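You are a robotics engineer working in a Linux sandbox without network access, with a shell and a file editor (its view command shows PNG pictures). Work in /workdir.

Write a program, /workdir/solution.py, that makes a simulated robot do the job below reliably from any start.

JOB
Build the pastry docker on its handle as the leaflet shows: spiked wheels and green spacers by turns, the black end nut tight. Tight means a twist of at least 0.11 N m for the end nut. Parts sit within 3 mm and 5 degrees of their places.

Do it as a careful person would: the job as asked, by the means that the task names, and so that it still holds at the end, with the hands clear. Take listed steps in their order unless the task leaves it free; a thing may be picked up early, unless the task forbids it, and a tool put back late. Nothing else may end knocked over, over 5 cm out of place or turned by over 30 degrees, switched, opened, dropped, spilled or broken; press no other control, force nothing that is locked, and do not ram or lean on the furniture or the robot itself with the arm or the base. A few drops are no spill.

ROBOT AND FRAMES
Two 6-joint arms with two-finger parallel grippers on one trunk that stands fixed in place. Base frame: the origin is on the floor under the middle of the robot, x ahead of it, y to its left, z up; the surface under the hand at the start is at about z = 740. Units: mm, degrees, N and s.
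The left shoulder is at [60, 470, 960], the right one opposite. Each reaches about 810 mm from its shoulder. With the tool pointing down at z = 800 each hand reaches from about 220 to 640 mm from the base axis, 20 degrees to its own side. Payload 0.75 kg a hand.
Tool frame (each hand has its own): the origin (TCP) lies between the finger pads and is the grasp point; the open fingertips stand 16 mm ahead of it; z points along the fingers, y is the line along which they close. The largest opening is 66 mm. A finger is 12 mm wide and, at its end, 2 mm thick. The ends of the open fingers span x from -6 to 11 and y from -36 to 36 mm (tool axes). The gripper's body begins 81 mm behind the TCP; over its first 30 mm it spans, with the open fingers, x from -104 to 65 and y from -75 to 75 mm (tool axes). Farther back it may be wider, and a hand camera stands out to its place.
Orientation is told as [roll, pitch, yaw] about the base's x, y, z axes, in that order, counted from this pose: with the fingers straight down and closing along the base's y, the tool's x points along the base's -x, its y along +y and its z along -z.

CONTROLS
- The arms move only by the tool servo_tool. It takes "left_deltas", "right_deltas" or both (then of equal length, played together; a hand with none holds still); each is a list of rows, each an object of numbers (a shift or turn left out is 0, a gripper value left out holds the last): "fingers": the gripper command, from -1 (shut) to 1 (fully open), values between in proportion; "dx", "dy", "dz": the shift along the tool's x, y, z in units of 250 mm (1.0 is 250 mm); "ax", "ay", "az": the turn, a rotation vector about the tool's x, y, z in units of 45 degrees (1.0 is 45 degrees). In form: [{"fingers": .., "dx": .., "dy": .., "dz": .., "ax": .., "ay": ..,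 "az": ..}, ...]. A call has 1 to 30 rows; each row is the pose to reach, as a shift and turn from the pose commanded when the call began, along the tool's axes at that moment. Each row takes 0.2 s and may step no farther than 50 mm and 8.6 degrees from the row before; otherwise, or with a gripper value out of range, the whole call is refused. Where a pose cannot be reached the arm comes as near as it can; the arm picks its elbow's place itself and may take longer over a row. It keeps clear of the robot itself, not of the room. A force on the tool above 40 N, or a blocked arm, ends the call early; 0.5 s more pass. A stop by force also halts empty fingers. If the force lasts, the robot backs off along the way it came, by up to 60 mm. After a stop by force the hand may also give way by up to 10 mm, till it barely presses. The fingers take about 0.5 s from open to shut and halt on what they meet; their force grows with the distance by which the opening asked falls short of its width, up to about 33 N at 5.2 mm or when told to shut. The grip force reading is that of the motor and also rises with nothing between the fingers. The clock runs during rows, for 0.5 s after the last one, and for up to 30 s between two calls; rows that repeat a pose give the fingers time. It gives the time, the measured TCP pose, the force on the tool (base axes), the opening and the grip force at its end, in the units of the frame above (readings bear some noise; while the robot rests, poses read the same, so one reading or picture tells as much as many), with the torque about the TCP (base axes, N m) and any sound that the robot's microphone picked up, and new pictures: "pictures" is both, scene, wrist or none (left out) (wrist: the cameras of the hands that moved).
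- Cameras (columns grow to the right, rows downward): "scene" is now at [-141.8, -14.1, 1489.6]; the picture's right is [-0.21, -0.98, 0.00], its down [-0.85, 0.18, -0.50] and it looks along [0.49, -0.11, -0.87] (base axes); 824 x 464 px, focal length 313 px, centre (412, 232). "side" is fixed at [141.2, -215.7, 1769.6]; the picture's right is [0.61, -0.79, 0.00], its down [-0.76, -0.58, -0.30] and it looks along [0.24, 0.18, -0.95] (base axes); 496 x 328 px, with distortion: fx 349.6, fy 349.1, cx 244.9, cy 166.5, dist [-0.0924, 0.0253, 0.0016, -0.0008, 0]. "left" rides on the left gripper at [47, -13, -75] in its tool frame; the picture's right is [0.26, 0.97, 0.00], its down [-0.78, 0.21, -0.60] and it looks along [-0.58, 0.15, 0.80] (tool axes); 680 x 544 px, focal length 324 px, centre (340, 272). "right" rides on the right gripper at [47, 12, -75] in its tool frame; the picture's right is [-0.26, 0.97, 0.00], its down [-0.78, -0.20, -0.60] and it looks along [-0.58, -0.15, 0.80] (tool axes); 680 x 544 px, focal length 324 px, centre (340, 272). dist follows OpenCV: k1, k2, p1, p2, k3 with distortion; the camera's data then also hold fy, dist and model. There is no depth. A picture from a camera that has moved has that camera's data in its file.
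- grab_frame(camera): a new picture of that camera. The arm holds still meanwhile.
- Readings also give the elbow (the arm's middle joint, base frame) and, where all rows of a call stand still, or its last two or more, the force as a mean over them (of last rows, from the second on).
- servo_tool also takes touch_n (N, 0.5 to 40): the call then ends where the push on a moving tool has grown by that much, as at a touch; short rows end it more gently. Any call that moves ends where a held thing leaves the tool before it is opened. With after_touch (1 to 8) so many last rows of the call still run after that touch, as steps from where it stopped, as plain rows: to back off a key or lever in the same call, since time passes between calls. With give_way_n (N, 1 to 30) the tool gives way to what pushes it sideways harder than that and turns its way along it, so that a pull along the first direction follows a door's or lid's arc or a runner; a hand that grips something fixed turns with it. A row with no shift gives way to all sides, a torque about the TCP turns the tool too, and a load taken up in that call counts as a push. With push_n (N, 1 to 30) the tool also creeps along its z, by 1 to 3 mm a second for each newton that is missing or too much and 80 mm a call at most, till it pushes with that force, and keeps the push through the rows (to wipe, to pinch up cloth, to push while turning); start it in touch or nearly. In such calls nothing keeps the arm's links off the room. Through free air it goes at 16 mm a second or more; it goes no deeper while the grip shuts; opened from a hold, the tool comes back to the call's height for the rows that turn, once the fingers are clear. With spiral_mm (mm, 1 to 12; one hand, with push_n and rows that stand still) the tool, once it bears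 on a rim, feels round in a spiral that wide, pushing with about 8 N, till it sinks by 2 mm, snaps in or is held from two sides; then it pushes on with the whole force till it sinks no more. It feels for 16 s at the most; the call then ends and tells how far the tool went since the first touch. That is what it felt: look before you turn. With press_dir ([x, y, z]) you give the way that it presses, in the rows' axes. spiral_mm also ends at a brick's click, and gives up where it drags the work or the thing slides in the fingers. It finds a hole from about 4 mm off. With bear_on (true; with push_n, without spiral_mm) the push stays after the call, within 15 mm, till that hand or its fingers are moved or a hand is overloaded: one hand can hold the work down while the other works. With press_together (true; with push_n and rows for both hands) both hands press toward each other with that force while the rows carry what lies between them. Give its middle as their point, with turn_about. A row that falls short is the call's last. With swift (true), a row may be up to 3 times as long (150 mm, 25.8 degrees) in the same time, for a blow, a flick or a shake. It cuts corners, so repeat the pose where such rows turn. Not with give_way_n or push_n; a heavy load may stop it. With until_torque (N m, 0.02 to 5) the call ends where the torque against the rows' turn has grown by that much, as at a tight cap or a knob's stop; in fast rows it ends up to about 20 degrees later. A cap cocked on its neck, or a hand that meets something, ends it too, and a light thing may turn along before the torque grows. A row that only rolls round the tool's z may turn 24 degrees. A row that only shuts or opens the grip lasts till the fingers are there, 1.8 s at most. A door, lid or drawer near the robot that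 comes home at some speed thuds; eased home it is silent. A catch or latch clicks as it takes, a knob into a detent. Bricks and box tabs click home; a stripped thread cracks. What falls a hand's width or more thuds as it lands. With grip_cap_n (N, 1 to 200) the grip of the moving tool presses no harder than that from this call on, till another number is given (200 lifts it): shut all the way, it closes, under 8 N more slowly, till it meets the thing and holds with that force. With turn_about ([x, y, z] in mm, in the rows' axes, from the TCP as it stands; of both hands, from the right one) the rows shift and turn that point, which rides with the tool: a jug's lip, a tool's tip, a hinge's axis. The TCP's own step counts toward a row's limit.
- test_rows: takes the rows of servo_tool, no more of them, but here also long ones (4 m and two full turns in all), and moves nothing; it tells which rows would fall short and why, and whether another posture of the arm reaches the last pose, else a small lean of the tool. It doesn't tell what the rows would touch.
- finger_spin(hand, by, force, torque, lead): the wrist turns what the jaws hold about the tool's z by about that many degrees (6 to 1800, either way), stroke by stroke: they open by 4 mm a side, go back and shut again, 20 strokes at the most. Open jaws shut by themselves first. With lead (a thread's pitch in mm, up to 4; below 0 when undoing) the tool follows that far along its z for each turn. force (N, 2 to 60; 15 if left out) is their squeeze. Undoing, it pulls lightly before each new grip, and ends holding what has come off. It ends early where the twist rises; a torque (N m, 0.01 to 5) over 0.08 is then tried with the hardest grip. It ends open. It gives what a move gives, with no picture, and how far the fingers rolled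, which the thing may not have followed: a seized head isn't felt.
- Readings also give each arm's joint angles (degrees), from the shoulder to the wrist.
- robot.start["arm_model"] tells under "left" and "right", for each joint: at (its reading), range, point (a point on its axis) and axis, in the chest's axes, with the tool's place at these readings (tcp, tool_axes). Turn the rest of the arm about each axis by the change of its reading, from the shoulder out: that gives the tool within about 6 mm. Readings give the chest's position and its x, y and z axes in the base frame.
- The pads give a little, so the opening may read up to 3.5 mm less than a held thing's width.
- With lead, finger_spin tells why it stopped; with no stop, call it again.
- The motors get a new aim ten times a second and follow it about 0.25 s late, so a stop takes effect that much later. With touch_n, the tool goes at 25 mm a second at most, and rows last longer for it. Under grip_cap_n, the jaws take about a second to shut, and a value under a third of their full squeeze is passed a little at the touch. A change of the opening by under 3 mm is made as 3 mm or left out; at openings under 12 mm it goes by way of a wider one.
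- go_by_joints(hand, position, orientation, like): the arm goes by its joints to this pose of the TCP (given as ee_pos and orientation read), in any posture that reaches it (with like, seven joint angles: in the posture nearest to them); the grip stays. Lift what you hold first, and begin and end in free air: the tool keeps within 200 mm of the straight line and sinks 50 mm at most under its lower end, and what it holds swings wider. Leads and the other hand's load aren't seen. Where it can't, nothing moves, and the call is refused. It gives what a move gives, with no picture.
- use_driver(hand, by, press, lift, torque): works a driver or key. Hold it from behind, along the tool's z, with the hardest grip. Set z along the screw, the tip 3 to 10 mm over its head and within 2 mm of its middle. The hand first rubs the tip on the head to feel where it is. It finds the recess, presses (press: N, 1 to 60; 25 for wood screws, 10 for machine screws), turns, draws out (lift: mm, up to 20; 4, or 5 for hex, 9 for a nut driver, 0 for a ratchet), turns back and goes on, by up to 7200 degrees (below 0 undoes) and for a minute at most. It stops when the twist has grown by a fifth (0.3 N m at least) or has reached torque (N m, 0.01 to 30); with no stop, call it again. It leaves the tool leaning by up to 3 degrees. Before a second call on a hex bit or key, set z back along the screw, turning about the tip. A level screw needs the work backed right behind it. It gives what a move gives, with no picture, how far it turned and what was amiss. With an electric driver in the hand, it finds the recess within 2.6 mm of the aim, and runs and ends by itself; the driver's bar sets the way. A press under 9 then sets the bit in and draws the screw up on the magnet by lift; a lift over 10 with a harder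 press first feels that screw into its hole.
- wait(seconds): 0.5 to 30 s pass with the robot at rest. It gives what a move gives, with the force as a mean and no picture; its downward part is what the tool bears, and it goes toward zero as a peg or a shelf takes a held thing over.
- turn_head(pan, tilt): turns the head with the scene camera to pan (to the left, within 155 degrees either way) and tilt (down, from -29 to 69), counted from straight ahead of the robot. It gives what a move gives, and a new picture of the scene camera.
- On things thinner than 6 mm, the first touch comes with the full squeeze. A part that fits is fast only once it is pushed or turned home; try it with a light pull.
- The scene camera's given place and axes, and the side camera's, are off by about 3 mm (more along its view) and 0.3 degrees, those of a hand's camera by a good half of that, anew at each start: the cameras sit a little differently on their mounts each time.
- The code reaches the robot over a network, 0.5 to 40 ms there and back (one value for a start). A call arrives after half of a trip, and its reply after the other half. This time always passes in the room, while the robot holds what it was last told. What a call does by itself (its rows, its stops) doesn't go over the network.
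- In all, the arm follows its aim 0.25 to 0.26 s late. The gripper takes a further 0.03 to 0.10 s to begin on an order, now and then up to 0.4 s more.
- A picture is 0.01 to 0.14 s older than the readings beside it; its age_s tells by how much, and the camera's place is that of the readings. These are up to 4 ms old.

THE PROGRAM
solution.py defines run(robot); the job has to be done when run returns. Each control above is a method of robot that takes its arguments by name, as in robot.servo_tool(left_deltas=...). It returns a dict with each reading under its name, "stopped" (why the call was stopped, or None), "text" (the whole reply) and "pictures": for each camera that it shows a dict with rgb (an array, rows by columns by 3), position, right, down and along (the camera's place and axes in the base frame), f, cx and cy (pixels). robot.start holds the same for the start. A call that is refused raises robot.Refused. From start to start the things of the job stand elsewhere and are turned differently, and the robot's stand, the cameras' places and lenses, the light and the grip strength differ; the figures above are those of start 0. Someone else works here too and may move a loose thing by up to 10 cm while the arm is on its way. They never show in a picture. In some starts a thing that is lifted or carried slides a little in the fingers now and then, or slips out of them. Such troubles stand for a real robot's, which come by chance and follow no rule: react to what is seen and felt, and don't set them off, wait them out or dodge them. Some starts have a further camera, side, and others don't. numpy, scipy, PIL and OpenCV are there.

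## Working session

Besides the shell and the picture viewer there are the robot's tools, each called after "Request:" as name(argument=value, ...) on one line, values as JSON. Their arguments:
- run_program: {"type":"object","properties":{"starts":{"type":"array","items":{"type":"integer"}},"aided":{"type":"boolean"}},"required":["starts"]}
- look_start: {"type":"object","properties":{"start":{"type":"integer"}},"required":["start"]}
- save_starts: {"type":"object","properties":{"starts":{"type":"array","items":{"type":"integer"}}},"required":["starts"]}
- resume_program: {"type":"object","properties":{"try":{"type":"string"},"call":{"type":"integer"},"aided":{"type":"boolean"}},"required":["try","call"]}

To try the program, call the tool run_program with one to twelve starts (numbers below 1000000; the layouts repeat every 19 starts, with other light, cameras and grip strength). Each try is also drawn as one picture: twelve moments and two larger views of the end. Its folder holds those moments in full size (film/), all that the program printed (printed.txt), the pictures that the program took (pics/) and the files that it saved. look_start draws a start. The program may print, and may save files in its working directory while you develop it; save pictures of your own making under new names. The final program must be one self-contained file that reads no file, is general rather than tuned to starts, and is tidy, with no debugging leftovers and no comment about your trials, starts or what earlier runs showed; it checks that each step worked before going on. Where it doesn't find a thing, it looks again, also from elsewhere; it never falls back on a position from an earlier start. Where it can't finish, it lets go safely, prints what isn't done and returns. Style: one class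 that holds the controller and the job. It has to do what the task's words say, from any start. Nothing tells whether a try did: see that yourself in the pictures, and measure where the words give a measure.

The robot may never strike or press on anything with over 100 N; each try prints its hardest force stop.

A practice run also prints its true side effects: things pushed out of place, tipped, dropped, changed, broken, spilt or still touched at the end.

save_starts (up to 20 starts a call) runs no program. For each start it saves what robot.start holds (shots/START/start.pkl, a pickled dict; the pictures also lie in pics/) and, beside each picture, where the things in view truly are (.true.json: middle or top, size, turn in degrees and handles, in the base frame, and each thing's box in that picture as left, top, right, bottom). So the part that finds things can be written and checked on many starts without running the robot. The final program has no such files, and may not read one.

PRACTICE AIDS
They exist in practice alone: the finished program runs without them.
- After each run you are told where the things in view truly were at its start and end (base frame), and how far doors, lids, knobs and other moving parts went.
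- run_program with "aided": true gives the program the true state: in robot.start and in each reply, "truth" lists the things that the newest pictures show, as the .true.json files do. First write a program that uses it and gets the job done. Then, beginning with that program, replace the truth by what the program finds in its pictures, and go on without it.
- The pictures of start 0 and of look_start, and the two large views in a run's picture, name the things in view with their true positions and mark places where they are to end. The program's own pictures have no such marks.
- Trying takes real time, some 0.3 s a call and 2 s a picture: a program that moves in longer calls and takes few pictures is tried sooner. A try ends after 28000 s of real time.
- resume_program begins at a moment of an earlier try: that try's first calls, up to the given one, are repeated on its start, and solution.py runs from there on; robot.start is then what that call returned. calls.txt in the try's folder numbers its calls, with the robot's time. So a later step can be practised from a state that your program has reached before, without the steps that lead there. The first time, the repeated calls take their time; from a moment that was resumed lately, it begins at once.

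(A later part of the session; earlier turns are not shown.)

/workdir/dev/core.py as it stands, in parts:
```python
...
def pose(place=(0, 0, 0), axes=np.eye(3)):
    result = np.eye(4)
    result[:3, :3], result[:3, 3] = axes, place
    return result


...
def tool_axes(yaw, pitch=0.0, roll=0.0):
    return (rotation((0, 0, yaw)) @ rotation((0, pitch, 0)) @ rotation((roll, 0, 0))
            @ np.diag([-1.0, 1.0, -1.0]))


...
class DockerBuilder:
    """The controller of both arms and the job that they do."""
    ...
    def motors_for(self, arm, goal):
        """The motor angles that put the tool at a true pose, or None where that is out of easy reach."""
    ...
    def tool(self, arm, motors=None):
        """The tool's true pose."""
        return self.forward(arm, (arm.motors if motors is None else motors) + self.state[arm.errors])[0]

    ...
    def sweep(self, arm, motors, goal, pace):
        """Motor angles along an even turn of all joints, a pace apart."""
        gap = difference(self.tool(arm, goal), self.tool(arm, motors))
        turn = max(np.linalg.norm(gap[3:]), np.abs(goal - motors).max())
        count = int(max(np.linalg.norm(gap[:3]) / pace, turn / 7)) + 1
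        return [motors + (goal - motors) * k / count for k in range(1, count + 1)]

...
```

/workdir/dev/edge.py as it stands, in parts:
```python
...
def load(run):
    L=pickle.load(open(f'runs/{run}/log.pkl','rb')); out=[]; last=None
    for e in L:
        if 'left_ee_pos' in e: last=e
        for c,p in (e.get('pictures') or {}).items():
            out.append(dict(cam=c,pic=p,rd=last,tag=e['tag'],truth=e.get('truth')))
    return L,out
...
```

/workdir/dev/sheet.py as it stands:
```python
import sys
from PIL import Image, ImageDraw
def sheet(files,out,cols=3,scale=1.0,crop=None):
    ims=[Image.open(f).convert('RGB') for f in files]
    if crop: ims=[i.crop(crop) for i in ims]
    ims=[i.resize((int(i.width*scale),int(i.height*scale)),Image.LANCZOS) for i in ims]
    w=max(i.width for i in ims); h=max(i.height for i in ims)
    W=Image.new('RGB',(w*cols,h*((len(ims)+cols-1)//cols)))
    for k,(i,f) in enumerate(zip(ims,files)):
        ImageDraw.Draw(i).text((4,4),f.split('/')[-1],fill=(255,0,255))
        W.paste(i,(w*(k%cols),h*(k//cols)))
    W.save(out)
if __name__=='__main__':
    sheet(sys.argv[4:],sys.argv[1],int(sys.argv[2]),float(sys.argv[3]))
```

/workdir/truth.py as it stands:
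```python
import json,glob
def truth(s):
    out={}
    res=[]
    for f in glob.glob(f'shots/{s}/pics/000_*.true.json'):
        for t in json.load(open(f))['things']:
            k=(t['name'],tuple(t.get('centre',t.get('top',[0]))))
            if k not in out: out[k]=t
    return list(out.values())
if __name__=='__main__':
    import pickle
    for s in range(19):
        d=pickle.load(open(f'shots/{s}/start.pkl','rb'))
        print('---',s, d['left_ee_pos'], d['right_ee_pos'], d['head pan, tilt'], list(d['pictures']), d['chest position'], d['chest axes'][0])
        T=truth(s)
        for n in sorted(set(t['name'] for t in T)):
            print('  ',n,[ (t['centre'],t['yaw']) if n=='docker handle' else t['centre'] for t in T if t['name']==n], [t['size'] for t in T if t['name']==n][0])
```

View /workdir/start0/pics/000_scene.png

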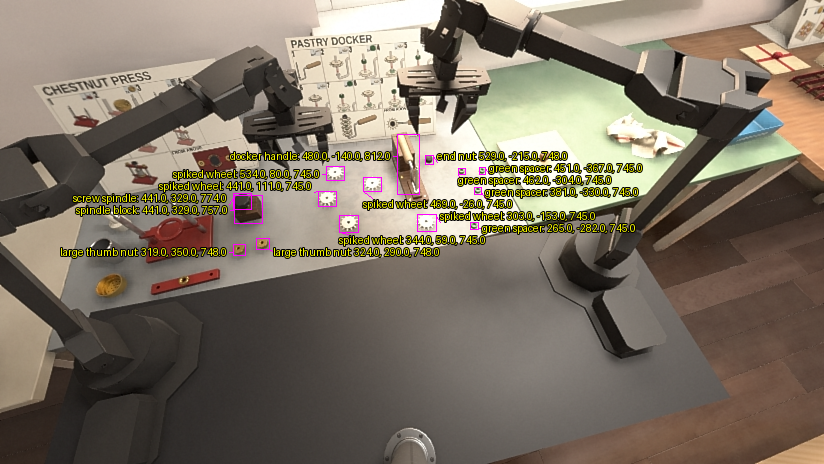

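View /workdir/start0/pics/000_right.png

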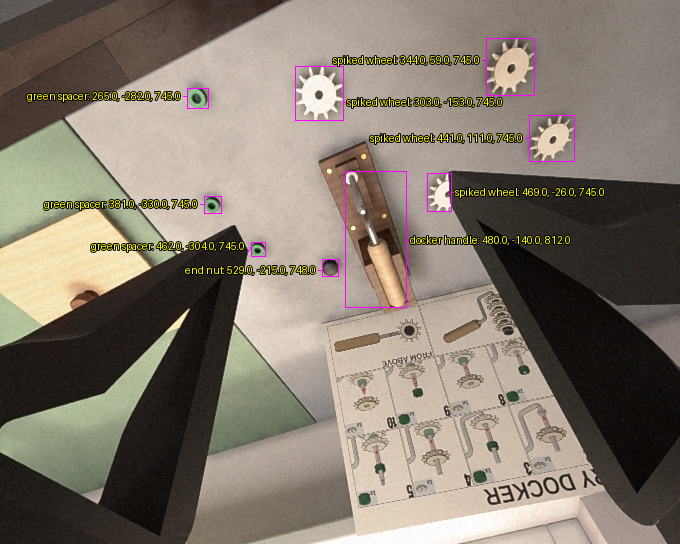

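```bash
cd /workdir && cat > dev/t12.py <<'EOF'
import sys; sys.path.insert(0,'.')
from truth import truth
import pickle, numpy as np
np.set_printoptions(suppress=True,linewidth=220,precision=0)
for s in range(19):
    T=truth(s); d=pickle.load(open(f'shots/{s}/start.pkl','rb'))
    H=[t for t in T if t['name']=='docker handle'][0]; a=np.radians(H['yaw']+90); O=np.array(H['centre'][:2])-83.6*np.array([np.cos(a),np.sin(a)])
    f=lambda n:' '.join(f"({t['centre'][0]:.0f},{t['centre'][1]:.0f})" for t in T if t['name']==n)
    print(s,'axle',O,'| W',f('spiked wheel'),'| S',f('green spacer'),'| N',f('end nut'))
EOF
python3 dev/t12.py
```

```text
0 axle [ 397. -146.] | W (303,-153) (344,59) (469,-26) (441,111) (534,80) | S (451,-367) (265,-282) (462,-304) (381,-330) | N (529,-215)
1 axle [ 361. -111.] | W (250,-32) (336,144) (428,5) (451,119) (531,45) | S (291,-214) (339,-227) (510,-212) (238,-252) | N (433,-223)
2 axle [ 369. -149.] | W (296,-36) (312,86) (397,-31) (453,63) (504,-44) | S (298,-167) (396,-351) (352,-248) (398,-252) | N (500,-334)
3 axle [334. -92.] | W (270,73) (422,190) (409,11) (425,97) (496,-31) | S (331,-183) (394,-234) (288,-154) (258,-189) | N (484,-207)
4 axle [ 364. -143.] | W (260,-52) (254,50) (376,-19) (429,156) (531,-21) | S (286,-164) (307,-214) (526,-216) (331,-322) | N (434,-236)
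5 axle [ 292. -162.] | W (229,-117) (246,-36) (343,-65) (411,97) (451,-16) | S (377,-257) (253,-282) (403,-370) (282,-336) | N (439,-326)
6 axle [ 420. -116.] | W (329,-115) (370,48) (459,1) (532,99) (548,-19) | S (302,-181) (523,-337) (411,-190) (368,-206) | N (596,-317)
7 axle [ 412. -149.] | W (339,-58) (308,54) (433,-50) (394,124) (544,25) | S (488,-271) (469,-223) (311,-242) (501,-330) | N (556,-204)
8 axle [ 356. -127.] | W (273,-23) (321,116) (403,-28) (445,96) (521,14) | S (284,-213) (218,-242) (411,-214) (508,-284) | N (490,-228)
9 axle [ 333. -187.] | W (229,-44) (428,113) (329,-94) (443,23) (466,-73) | S (251,-297) (204,-384) (324,-266) (454,-248) | N (405,-413)
10 axle [ 371. -131.] | W (272,-117) (314,108) (417,-52) (438,97) (539,13) | S (429,-253) (374,-278) (355,-219) (530,-330) | N (535,-227)
11 axle [ 358. -235.] | W (286,-159) (227,3) (371,-75) (426,63) (473,-82) | S (461,-404) (443,-308) (368,-303) (533,-394) | N (504,-283)
12 axle [275. -80.] | W (222,10) (228,158) (329,18) (443,202) (440,47) | S (207,-103) (295,-184) (311,-247) (391,-208) | N (450,-193)
13 axle [357. -91.] | W (258,-36) (241,76) (343,19) (493,187) (518,51) | S (327,-222) (325,-272) (334,-168) (585,-242) | N (511,-154)
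14 axle [ 389. -182.] | W (282,-85) (368,7) (422,-81) (396,110) (455,28) | S (327,-242) (383,-289) (472,-259) (396,-411) | N (519,-271)
15 axle [ 361. -127.] | W (283,-83) (290,58) (405,-11) (489,168) (496,1) | S (371,-270) (346,-227) (474,-64) (250,-210) | N (473,-250)
16 axle [ 379. -129.] | W (268,-102) (319,71) (400,-19) (550,107) (520,8) | S (379,-249) (301,-260) (496,-350) (290,-349) | N (485,-227)
17 axle [ 364. -146.] | W (429,5) (289,14) (398,-77) (373,107) (514,-49) | S (264,-258) (453,-381) (466,-313) (299,-370) | N (480,-246)
18 axle [392. -95.] | W (283,-48) (331,96) (423,70) (476,215) (576,24) | S (328,-119) (512,-324) (464,-186) (424,-230) | N (526,-212)
```

```bash
cd /workdir && ls runs/005_start0/pics | head -80 | tr '\n' ' '; python3 dev/sheet.py /tmp/s.png 3 0.8 runs/005_start0/pics/0{52,54,56,58,60,62,64}_left.png 2>&1 | tail -1; cat > dev/t13.py <<'EOF'
import sys; sys.path.insert(0,'.')
from truth import truth
import pickle, numpy as np
np.set_printoptions(suppress=True,linewidth=220,precision=0)
P=('spiked wheel','green spacer','end nut')
names={}
for s in range(19):
    T=truth(s); out=[]
    for t in T:
        if t['name'] in P or t['name']=='docker handle': continue
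        c=np.array(t.get('centre',t.get('top')))
        names.setdefault(t['name'],t.get('size'))
        d=min((np.linalg.norm(c[:2]-p['centre'][:2]),p['name'][:8]) for p in T if p['name'] in P)
        if d[0]<190: out.append(f"{t['name']}{c}{t.get('size')} d={d[0]:.0f} {d[1]}")
    print(s,out)
print(names)
d=pickle.load(open('shots/0/start.pkl','rb')); print(d['arm_model']['right']); print(d.keys())
EOF
python3 dev/t13.py
```

```text
000_left.json 000_left.png 000_right.json 000_right.png 000_scene.json 000_scene.png 000_side.json 000_side.png 030_right.json 030_right.png 031_left.json 031_left.png 034_right.json 034_right.png 035_left.json 035_left.png 039_right.json 039_right.png 040_left.json 040_left.png 043_right.json 043_right.png 044_left.json 044_left.png 052_left.json 052_left.png 054_left.json 054_left.png 057_left.json 057_left.png 059_left.json 059_left.png 062_left.json 062_left.png 064_left.json 064_left.png 068_right.json 068_right.png 069_scene.json 069_scene.png FileNotFoundError: [Errno 2] No such file or directory: 'runs/005_start0/pics/056_left.png'
0 []
1 ['large thumb nut[358. 331. 748.][28.0, 28.0, 16.0] d=188 spiked w']
2 []
3 ['large thumb nut[345. 349. 748.][28.0, 28.0, 16.0] d=177 spiked w', 'screw spindle[468. 365. 774.][44.0, 44.0, 58.0] d=181 spiked w', 'spindle block[468. 365. 757.][60.0, 60.0, 34.0] d=181 spiked w']
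4 ['screw spindle[390. 332. 774.][44.0, 44.0, 58.0] d=180 spiked w', 'spindle block[390. 332. 757.][60.0, 60.0, 34.0] d=180 spiked w', 'docker leaflet[709. -12. 873.][420.0, 193.0, 265.0] d=178 spiked w']
5 []
6 []
7 ['large thumb nut[381. 293. 748.][28.0, 28.0, 16.0] d=169 spiked w']
8 []
9 ['screw spindle[413. 283. 774.][44.0, 44.0, 58.0] d=171 spiked w', 'spindle block[413. 283. 757.][60.0, 60.0, 34.0] d=171 spiked w']
10 []
11 ['screw spindle[409. 239. 774.][44.0, 44.0, 58.0] d=177 spiked w', 'spindle block[409. 239. 757.][60.0, 60.0, 34.0] d=177 spiked w']
12 ['screw spindle[401. 379. 774.][44.0, 44.0, 58.0] d=182 spiked w', 'spindle block[401. 379. 757.][60.0, 60.0, 34.0] d=182 spiked w']
13 []
14 ['large thumb nut[327. 256. 748.][28.0, 28.0, 16.0] d=161 spiked w', 'screw spindle[446. 292. 774.][44.0, 44.0, 58.0] d=189 spiked w', 'spindle block[446. 292. 757.][60.0, 60.0, 34.0] d=189 spiked w']
15 ['screw spindle[470. 336. 774.][44.0, 44.0, 58.0] d=169 spiked w', 'spindle block[470. 336. 757.][60.0, 60.0, 34.0] d=169 spiked w']
16 []
17 ['large thumb nut[370. 296. 748.][28.0, 28.0, 16.0] d=189 spiked w']
18 ['screw spindle[441. 380. 774.][44.0, 44.0, 58.0] d=169 spiked w', 'spindle block[441. 380. 757.][60.0, 60.0, 34.0] d=169 spiked w', 'docker leaflet[750.  25. 873.][420.0, 193.0, 265.0] d=174 spiked w']
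{'large thumb nut': [28.0, 28.0, 16.0], 'screw spindle': [44.0, 44.0, 58.0], 'spindle block': [60.0, 60.0, 34.0], 'docker leaflet': [420.0, 193.0, 265.0], 'press bridge': [156.0, 26.0, 18.0]}
{'at': [50.16, 7.37, 0.0, 77.13, -0.07, 96.15, 50.14], 'range': [[-175.0, 175.0], [-104.0, 70.0], [0.0, 0.0], [2.0, 178.0], [-175.0, 175.0], [-105.0, 126.0], [-175.0, 175.0]], 'point': [[60.0, -470.0, -48.0], [60.0, -470.0, 0.0], [60.0, -470.0, 0.0], [122.5, -395.1, 289.9], [250.0, -242.3, 309.1], [313.8, -165.8, 318.7], [313.1, -166.8, 213.9]], 'axis': [[0.0, 0.0, 1.0], [-0.7678, 0.6407, 0.0], [0.0, 0.0, 0.0], [-0.7678, 0.6407, 0.0], [0.6377, 0.7643, 0.0959], [-0.7678, 0.6407, -0.0012], [-0.0063, -0.0094, -0.9999]], 'slides': [False, False, False, False, False, False, False], 'tcp': [312.6, -167.7, 118.9], 'tool_axes': [[-1.0, 0.0006, 0.0055], [0.0006, 1.0, -0.0094], [-0.0055, -0.0094, -0.9999]]}
dict_keys(['stopped', 'text', 'clock', 'left_ee_pos', 'left_orientation', 'left_wrist_force', 'left_wrist_torque', 'left_opening', 'left_grasp_force', 'left_joint angles', 'left_elbow', 'right_ee_pos', 'right_orientation', 'right_wrist_force', 'right_wrist_torque', 'right_opening', 'right_grasp_force', 'right_joint angles', 'right_elbow', 'chest position', 'chest axes', 'head pan, tilt', 'pictures', 'arm_model'])
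```

View /tmp/s.png

```text
The path /tmp/s.png does not exist. Please provide a valid path.
```

```bash
cd /workdir && python3 dev/sheet.py /tmp/s.png 3 0.8 runs/005_start0/pics/0{52,54,57,59,62,64}_left.png
```

```text
(no output)
```

View /tmp/s.png

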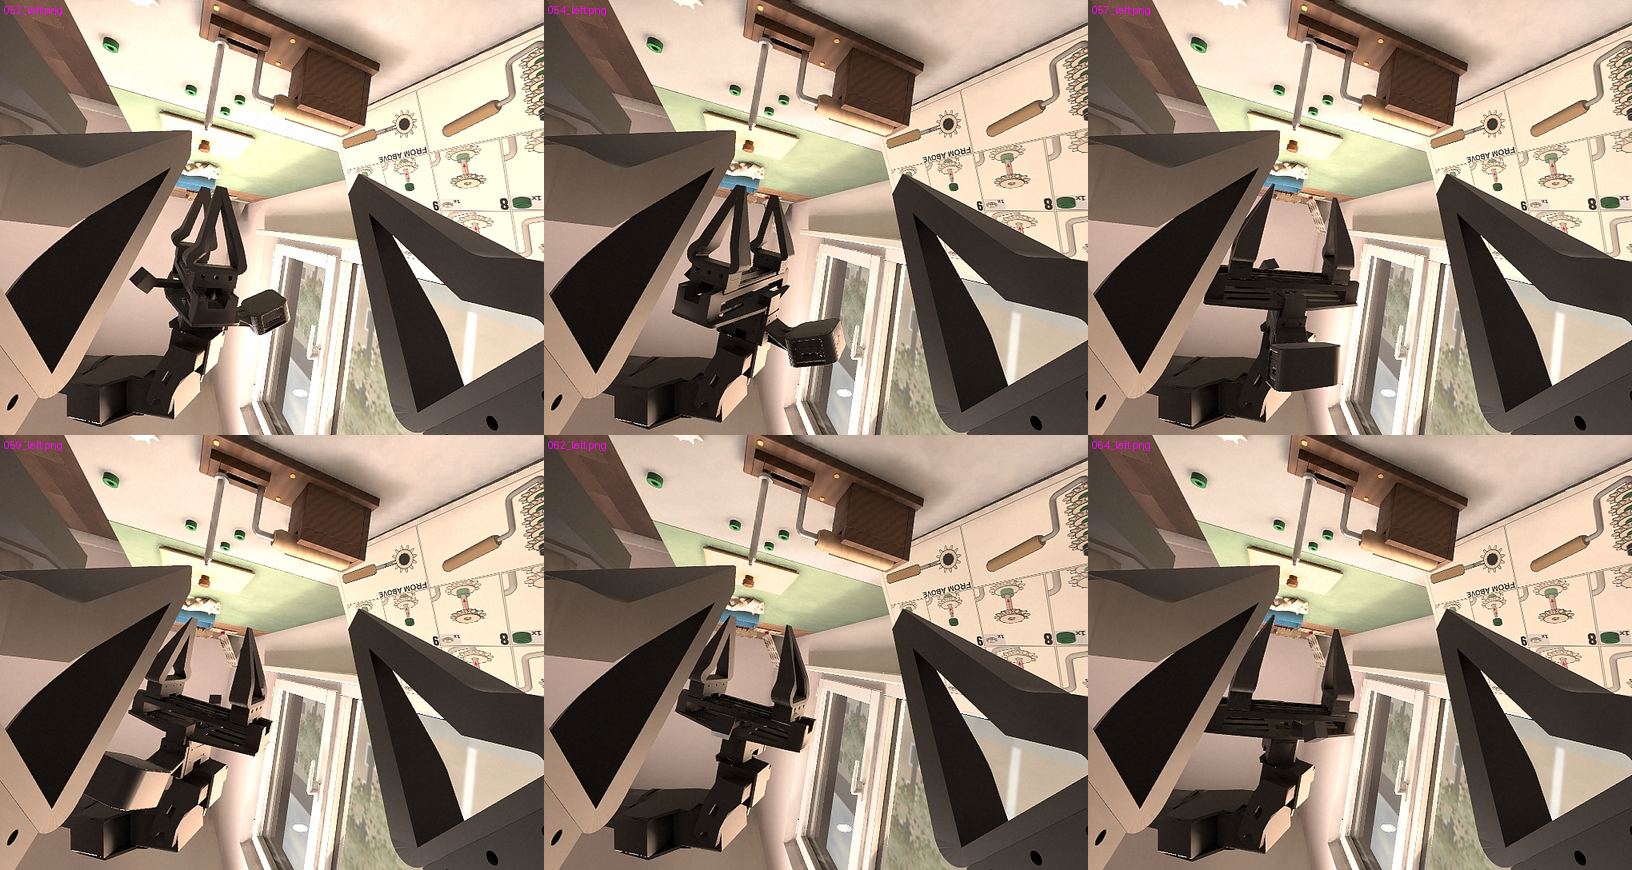

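```bash
cd /workdir && cat > dev/t14.py <<'EOF'
import sys; sys.path.insert(0,'.'); sys.path.insert(0,'dev')
from truth import truth
import pickle, numpy as np
from core import *
np.set_printoptions(suppress=True,linewidth=220,precision=0)
P={'spiked wheel':27,'green spacer':9.5,'end nut':12.5}
for s in range(19):
    T=truth(s)
    H=[t for t in T if t['name']=='docker handle'][0]; a=np.radians(H['yaw']+90); e=np.array([np.cos(a),np.sin(a)]); n=np.array([-e[1],e[0]]); O=np.array(H['centre'][:2])-83.6*e
    L=[t for t in T if t['name']=='docker leaflet'][0]; c=np.array(L['centre'][:2])-O
    far=sorted(((np.array(t['centre'][:2])-O)@e+P[t['name']],(np.array(t['centre'][:2])-O)@n) for t in T if t['name'] in P)[-2:]
    print(s,'foot',round(c@e-96.5),'v',round(c@n),'yaw',L['yaw'],H['yaw'],'far edges',np.round(far).tolist())
class Fake:
    def __init__(s,d): s.start=d
b=DockerBuilder(Fake(pickle.load(open('shots/0/start.pkl','rb')))); arm=b.arms['right']
for A,B in (((250,-330,915),(500,-100,915)),((250,-330,915),(380,0,915)),((550,-330,915),(260,-60,915)),((240,-380,915),(580,-300,915))):
    m=[b.motors_for(arm,pose(p,tool_axes(0))) for p in (A,B)]
    print(np.array([b.tool(arm,q)[2,3] for q in b.sweep(arm,m[0],m[1],30)]))
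EOF
python3 dev/t14.py
```

```text
Traceback (most recent call last):
  File "/workdir/dev/t14.py", line 10, in <module>
    L=[t for t in T if t['name']=='docker leaflet'][0]; c=np.array(L['centre'][:2])-O
      ~~~~~~~~~~~~~~~~~~~~~~~~~~~~~~~~~~~~~~~~~~~~~^^^
IndexError: list index out of range
```

```bash
cd /workdir && sed -i "s/    L=\[t for t in T if t\['name'\]=='docker leaflet'\]\[0\];/    if not [t for t in T if t['name']=='docker leaflet']: continue\n    L=[t for t in T if t['name']=='docker leaflet'][0];/" dev/t14.py && python3 dev/t14.py
```

```text
1 foot 259 v 0 yaw -98.0 -95.0 far edges [[167.0, -88.0], [183.0, 170.0]]
2 foot 220 v 46 yaw -92.0 -95.0 far edges [[153.0, 116.0], [159.0, -173.0]]
3 foot 255 v -4 yaw -82.0 -97.0 far edges [[175.0, -96.0], [180.0, 80.0]]
4 foot 260 v 94 yaw -75.0 -84.0 far edges [[163.0, -90.0], [206.0, 104.0]]
5 foot 234 v 18 yaw -93.0 -96.0 far edges [[170.0, 162.0], [176.0, -147.0]]
8 foot 277 v 0 yaw -97.0 -96.0 far edges [[176.0, 158.0], [177.0, -140.0]]
10 foot 274 v -20 yaw -92.0 -85.0 far edges [[168.0, -110.0], [207.0, 129.0]]
12 foot 278 v 85 yaw -89.0 -96.0 far edges [[178.0, 144.0], [198.0, -94.0]]
13 foot 282 v 49 yaw -79.0 -83.0 far edges [[204.0, 122.0], [217.0, -177.0]]
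16 foot 266 v 7 yaw -96.0 -94.0 far edges [[158.0, 147.0], [182.0, 248.0]]
17 foot 254 v -32 yaw -93.0 -96.0 far edges [[138.0, -87.0], [166.0, 112.0]]
18 foot 269 v 95 yaw -89.0 -86.0 far edges [[138.0, -126.0], [219.0, 106.0]]Traceback (most recent call last):
  File "/workdir/dev/t14.py", line 19, in <module>
    print(np.array([b.tool(arm,q)[2,3] for q in b.sweep(arm,m[0],m[1],30)]))
                                                ~~~~~~~^^^^^^^^^^^^^^^^^^
  File "/workdir/dev/core.py", line 262, in sweep
    turn = max(np.linalg.norm(gap[3:]), np.abs(goal - motors).max())
                                               ~~~~~^~~~~~~~
TypeError: unsupported operand type(s) for -: 'NoneType' and 'float'
```

```bash
cd /workdir && cat >> dev/t14.py <<'EOF'
EOF
sed -i 's/((250,-330,915),(500,-100,915)),((250,-330,915),(380,0,915))/((250,-330,915),(480,-120,915)),((250,-330,915),(360,-10,915))/' dev/t14.py && python3 dev/t14.py | tail -4; grep -n "right \[" runs/005_start0/printed.txt | cut -c1-330 | head -30
```

```text
[926. 934. 941. 945. 948. 948. 947. 944. 939. 932. 924. 915.]
[925. 933. 940. 945. 948. 949. 949. 947. 943. 938. 932. 924. 915.]
[915. 915. 916. 916. 916. 916. 916. 916. 916. 916. 916. 915. 915. 915.]
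[928. 939. 947. 953. 957. 959. 958. 956. 951. 945. 936. 926. 915.]
3:right [260, -250, 757] [0, 0, 0] {'stopped': None, 'text': 'every row is in reach', 'every row is in reach': ''}
4:right [260, -250, 757] [0, 0, 90] {'stopped': None, 'text': 'every row is in reach', 'every row is in reach': ''}
5:right [260, -250, 757] [0, 25, 0] {'stopped': None, 'text': 'every row is in reach', 'every row is in reach': ''}
6:right [230, -250, 757] [0, 0, 0] {'stopped': None, 'text': "right hand would fall short: row 2 (row 2: the arm would meet the robot's body; short by 11.0 mm and 0.0 degrees; no clear posture reaches the last pose from here; it does with the tool turned by [-11.0, 11.0, 0.0] degrees about the base axes)", 'right hand would fall
7:right [230, -250, 757] [0, 0, 90] {'stopped': None, 'text': "right hand would fall short: row 2 (row 2: the arm would meet the robot's body; short by 53.0 mm and 0.0 degrees; no clear posture reaches the last pose from here; it does with the tool turned by [-11.0, 11.0, 0.0] degrees about the base axes)", 'right hand would fal
8:right [230, -250, 757] [0, 25, 0] {'stopped': None, 'text': 'every row is in reach', 'every row is in reach': ''}
9:right [200, -250, 757] [0, 0, 0] {'stopped': None, 'text': "right hand would fall short: row 2 (row 2: the arm would meet the robot's body; short by 39.0 mm and 0.0 degrees; no clear posture reaches the last pose from here; it does with the tool turned by [0.0, 15.0, 0.0] degrees about the base axes)", 'right hand would fall s
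10:right [200, -250, 757] [0, 0, 90] {'stopped': None, 'text': "right hand would fall short: row 2 (row 2: the arm would meet the robot's body; short by 97.0 mm and 0.0 degrees; no clear posture reaches the last pose from here)", 'right hand would fall short': "row 2 (row 2: the arm would meet the robot's body; short by 97.0 mm 
11:right [200, -250, 757] [0, 25, 0] {'stopped': None, 'text': 'every row is in reach', 'every row is in reach': ''}
12:right [170, -250, 757] [0, 0, 0] {'stopped': None, 'text': "right hand would fall short: row 2 (row 2: the arm would meet the robot's body; short by 98.0 mm and 0.0 degrees; no clear posture reaches the last pose from here)", 'right hand would fall short': "row 2 (row 2: the arm would meet the robot's body; short by 98.0 mm a
13:right [170, -250, 757] [0, 0, 90] {'stopped': None, 'text': "right hand would fall short: row 2 (row 2: the arm would meet the robot's body; short by 97.0 mm and 0.0 degrees; no clear posture reaches the last pose from here)", 'right hand would fall short': "row 2 (row 2: the arm would meet the robot's body; short by 97.0 mm 
14:right [170, -250, 757] [0, 25, 0] {'stopped': None, 'text': "right hand would fall short: row 2 (row 2: the arm would meet the robot's body; short by 98.0 mm and 0.0 degrees; no clear posture reaches the last pose from here)", 'right hand would fall short': "row 2 (row 2: the arm would meet the robot's body; short by 98.0 mm 
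15:right [204, -384, 757] [0, 0, 0] {'stopped': None, 'text': "right hand would fall short: row 2 (row 2: the arm would meet the robot's body; short by 35.0 mm and 0.0 degrees; no clear posture reaches the last pose from here; it does with the tool turned by [0.0, 15.0, 0.0] degrees about the base axes)", 'right hand would fall 
16:right [204, -384, 757] [0, 0, 90] {'stopped': None, 'text': "right hand would fall short: row 2 (row 2: the arm would meet the robot's body; short by 98.0 mm and 0.0 degrees; no clear posture reaches the last pose from here)", 'right hand would fall short': "row 2 (row 2: the arm would meet the robot's body; short by 98.0 mm 
17:right [204, -384, 757] [0, 25, 0] {'stopped': None, 'text': 'every row is in reach', 'every row is in reach': ''}
18:right [207, -103, 757] [0, 0, 0] {'stopped': None, 'text': "right hand would fall short: row 2 (row 2: the arm would meet the robot's body; short by 10.0 mm and 0.0 degrees; no clear posture reaches the last pose from here; it does with the tool turned by [0.0, 15.0, 0.0] degrees about the base axes)", 'right hand would fall 
19:right [207, -103, 757] [0, 0, 90] {'stopped': None, 'text': "right hand would fall short: row 2 (row 2: the arm would meet the robot's body; short by 95.0 mm and 0.0 degrees; no clear posture reaches the last pose from here)", 'right hand would fall short': "row 2 (row 2: the arm would meet the robot's body; short by 95.0 mm 
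20:right [207, -103, 757] [0, 25, 0] {'stopped': None, 'text': 'every row is in reach', 'every row is in reach': ''}
21:right [460, -40, 757] [0, 0, 0] {'stopped': None, 'text': 'right hand would fall short: row 1 (row 1: the arm is stretched; short by 8.0 mm and 0.0 degrees; another posture of the arm reaches the last pose)', 'right hand would fall short': 'row 1 (row 1: the arm is stretched; short by 8.0 mm and 0.0 degrees; another posture o
22:right [460, -40, 757] [0, 0, 90] {'stopped': None, 'text': 'right hand would fall short: row 1 (row 1: the arm is stretched; short by 8.0 mm and 3.0 degrees; another posture of the arm reaches the last pose)', 'right hand would fall short': 'row 1 (row 1: the arm is stretched; short by 8.0 mm and 3.0 degrees; another posture 
23:right [460, -40, 757] [0, 25, 0] {'stopped': None, 'text': 'right hand would fall short: row 1, 2 (row 1: the arm is stretched; short by 50.0 mm and 6.0 degrees; no clear posture reaches the last pose from here; it does with the tool turned by [19.0, -21.0, -9.0] degrees about the base axes)', 'right hand would fall short': '
24:right [500, 0, 757] [0, 0, 0] {'stopped': None, 'text': 'right hand would fall short: row 1, 2 (row 1: the arm is stretched; short by 64.0 mm and 0.0 degrees; no clear posture reaches the last pose from here; it does with the tool turned by [21.0, -21.0, 0.0] degrees about the base axes)', 'right hand would fall short': 'row 
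25:right [500, 0, 757] [0, 0, 90] {'stopped': None, 'text': 'right hand would fall short: row 1, 2 (row 1: the arm is stretched; short by 63.0 mm and 21.0 degrees; no clear posture reaches the last pose from here; it does with the tool turned by [21.0, -21.0, 0.0] degrees about the base axes)', 'right hand would fall short': 'ro
26:right [500, 0, 757] [0, 25, 0] {'stopped': None, 'text': 'right hand would fall short: row 1, 2 (row 1: the arm is stretched; short by 100.0 mm and 10.0 degrees; no clear posture reaches the last pose from here)', 'right hand would fall short': 'row 1, 2 (row 1: the arm is stretched; short by 100.0 mm and 10.0 degrees; no cle
```

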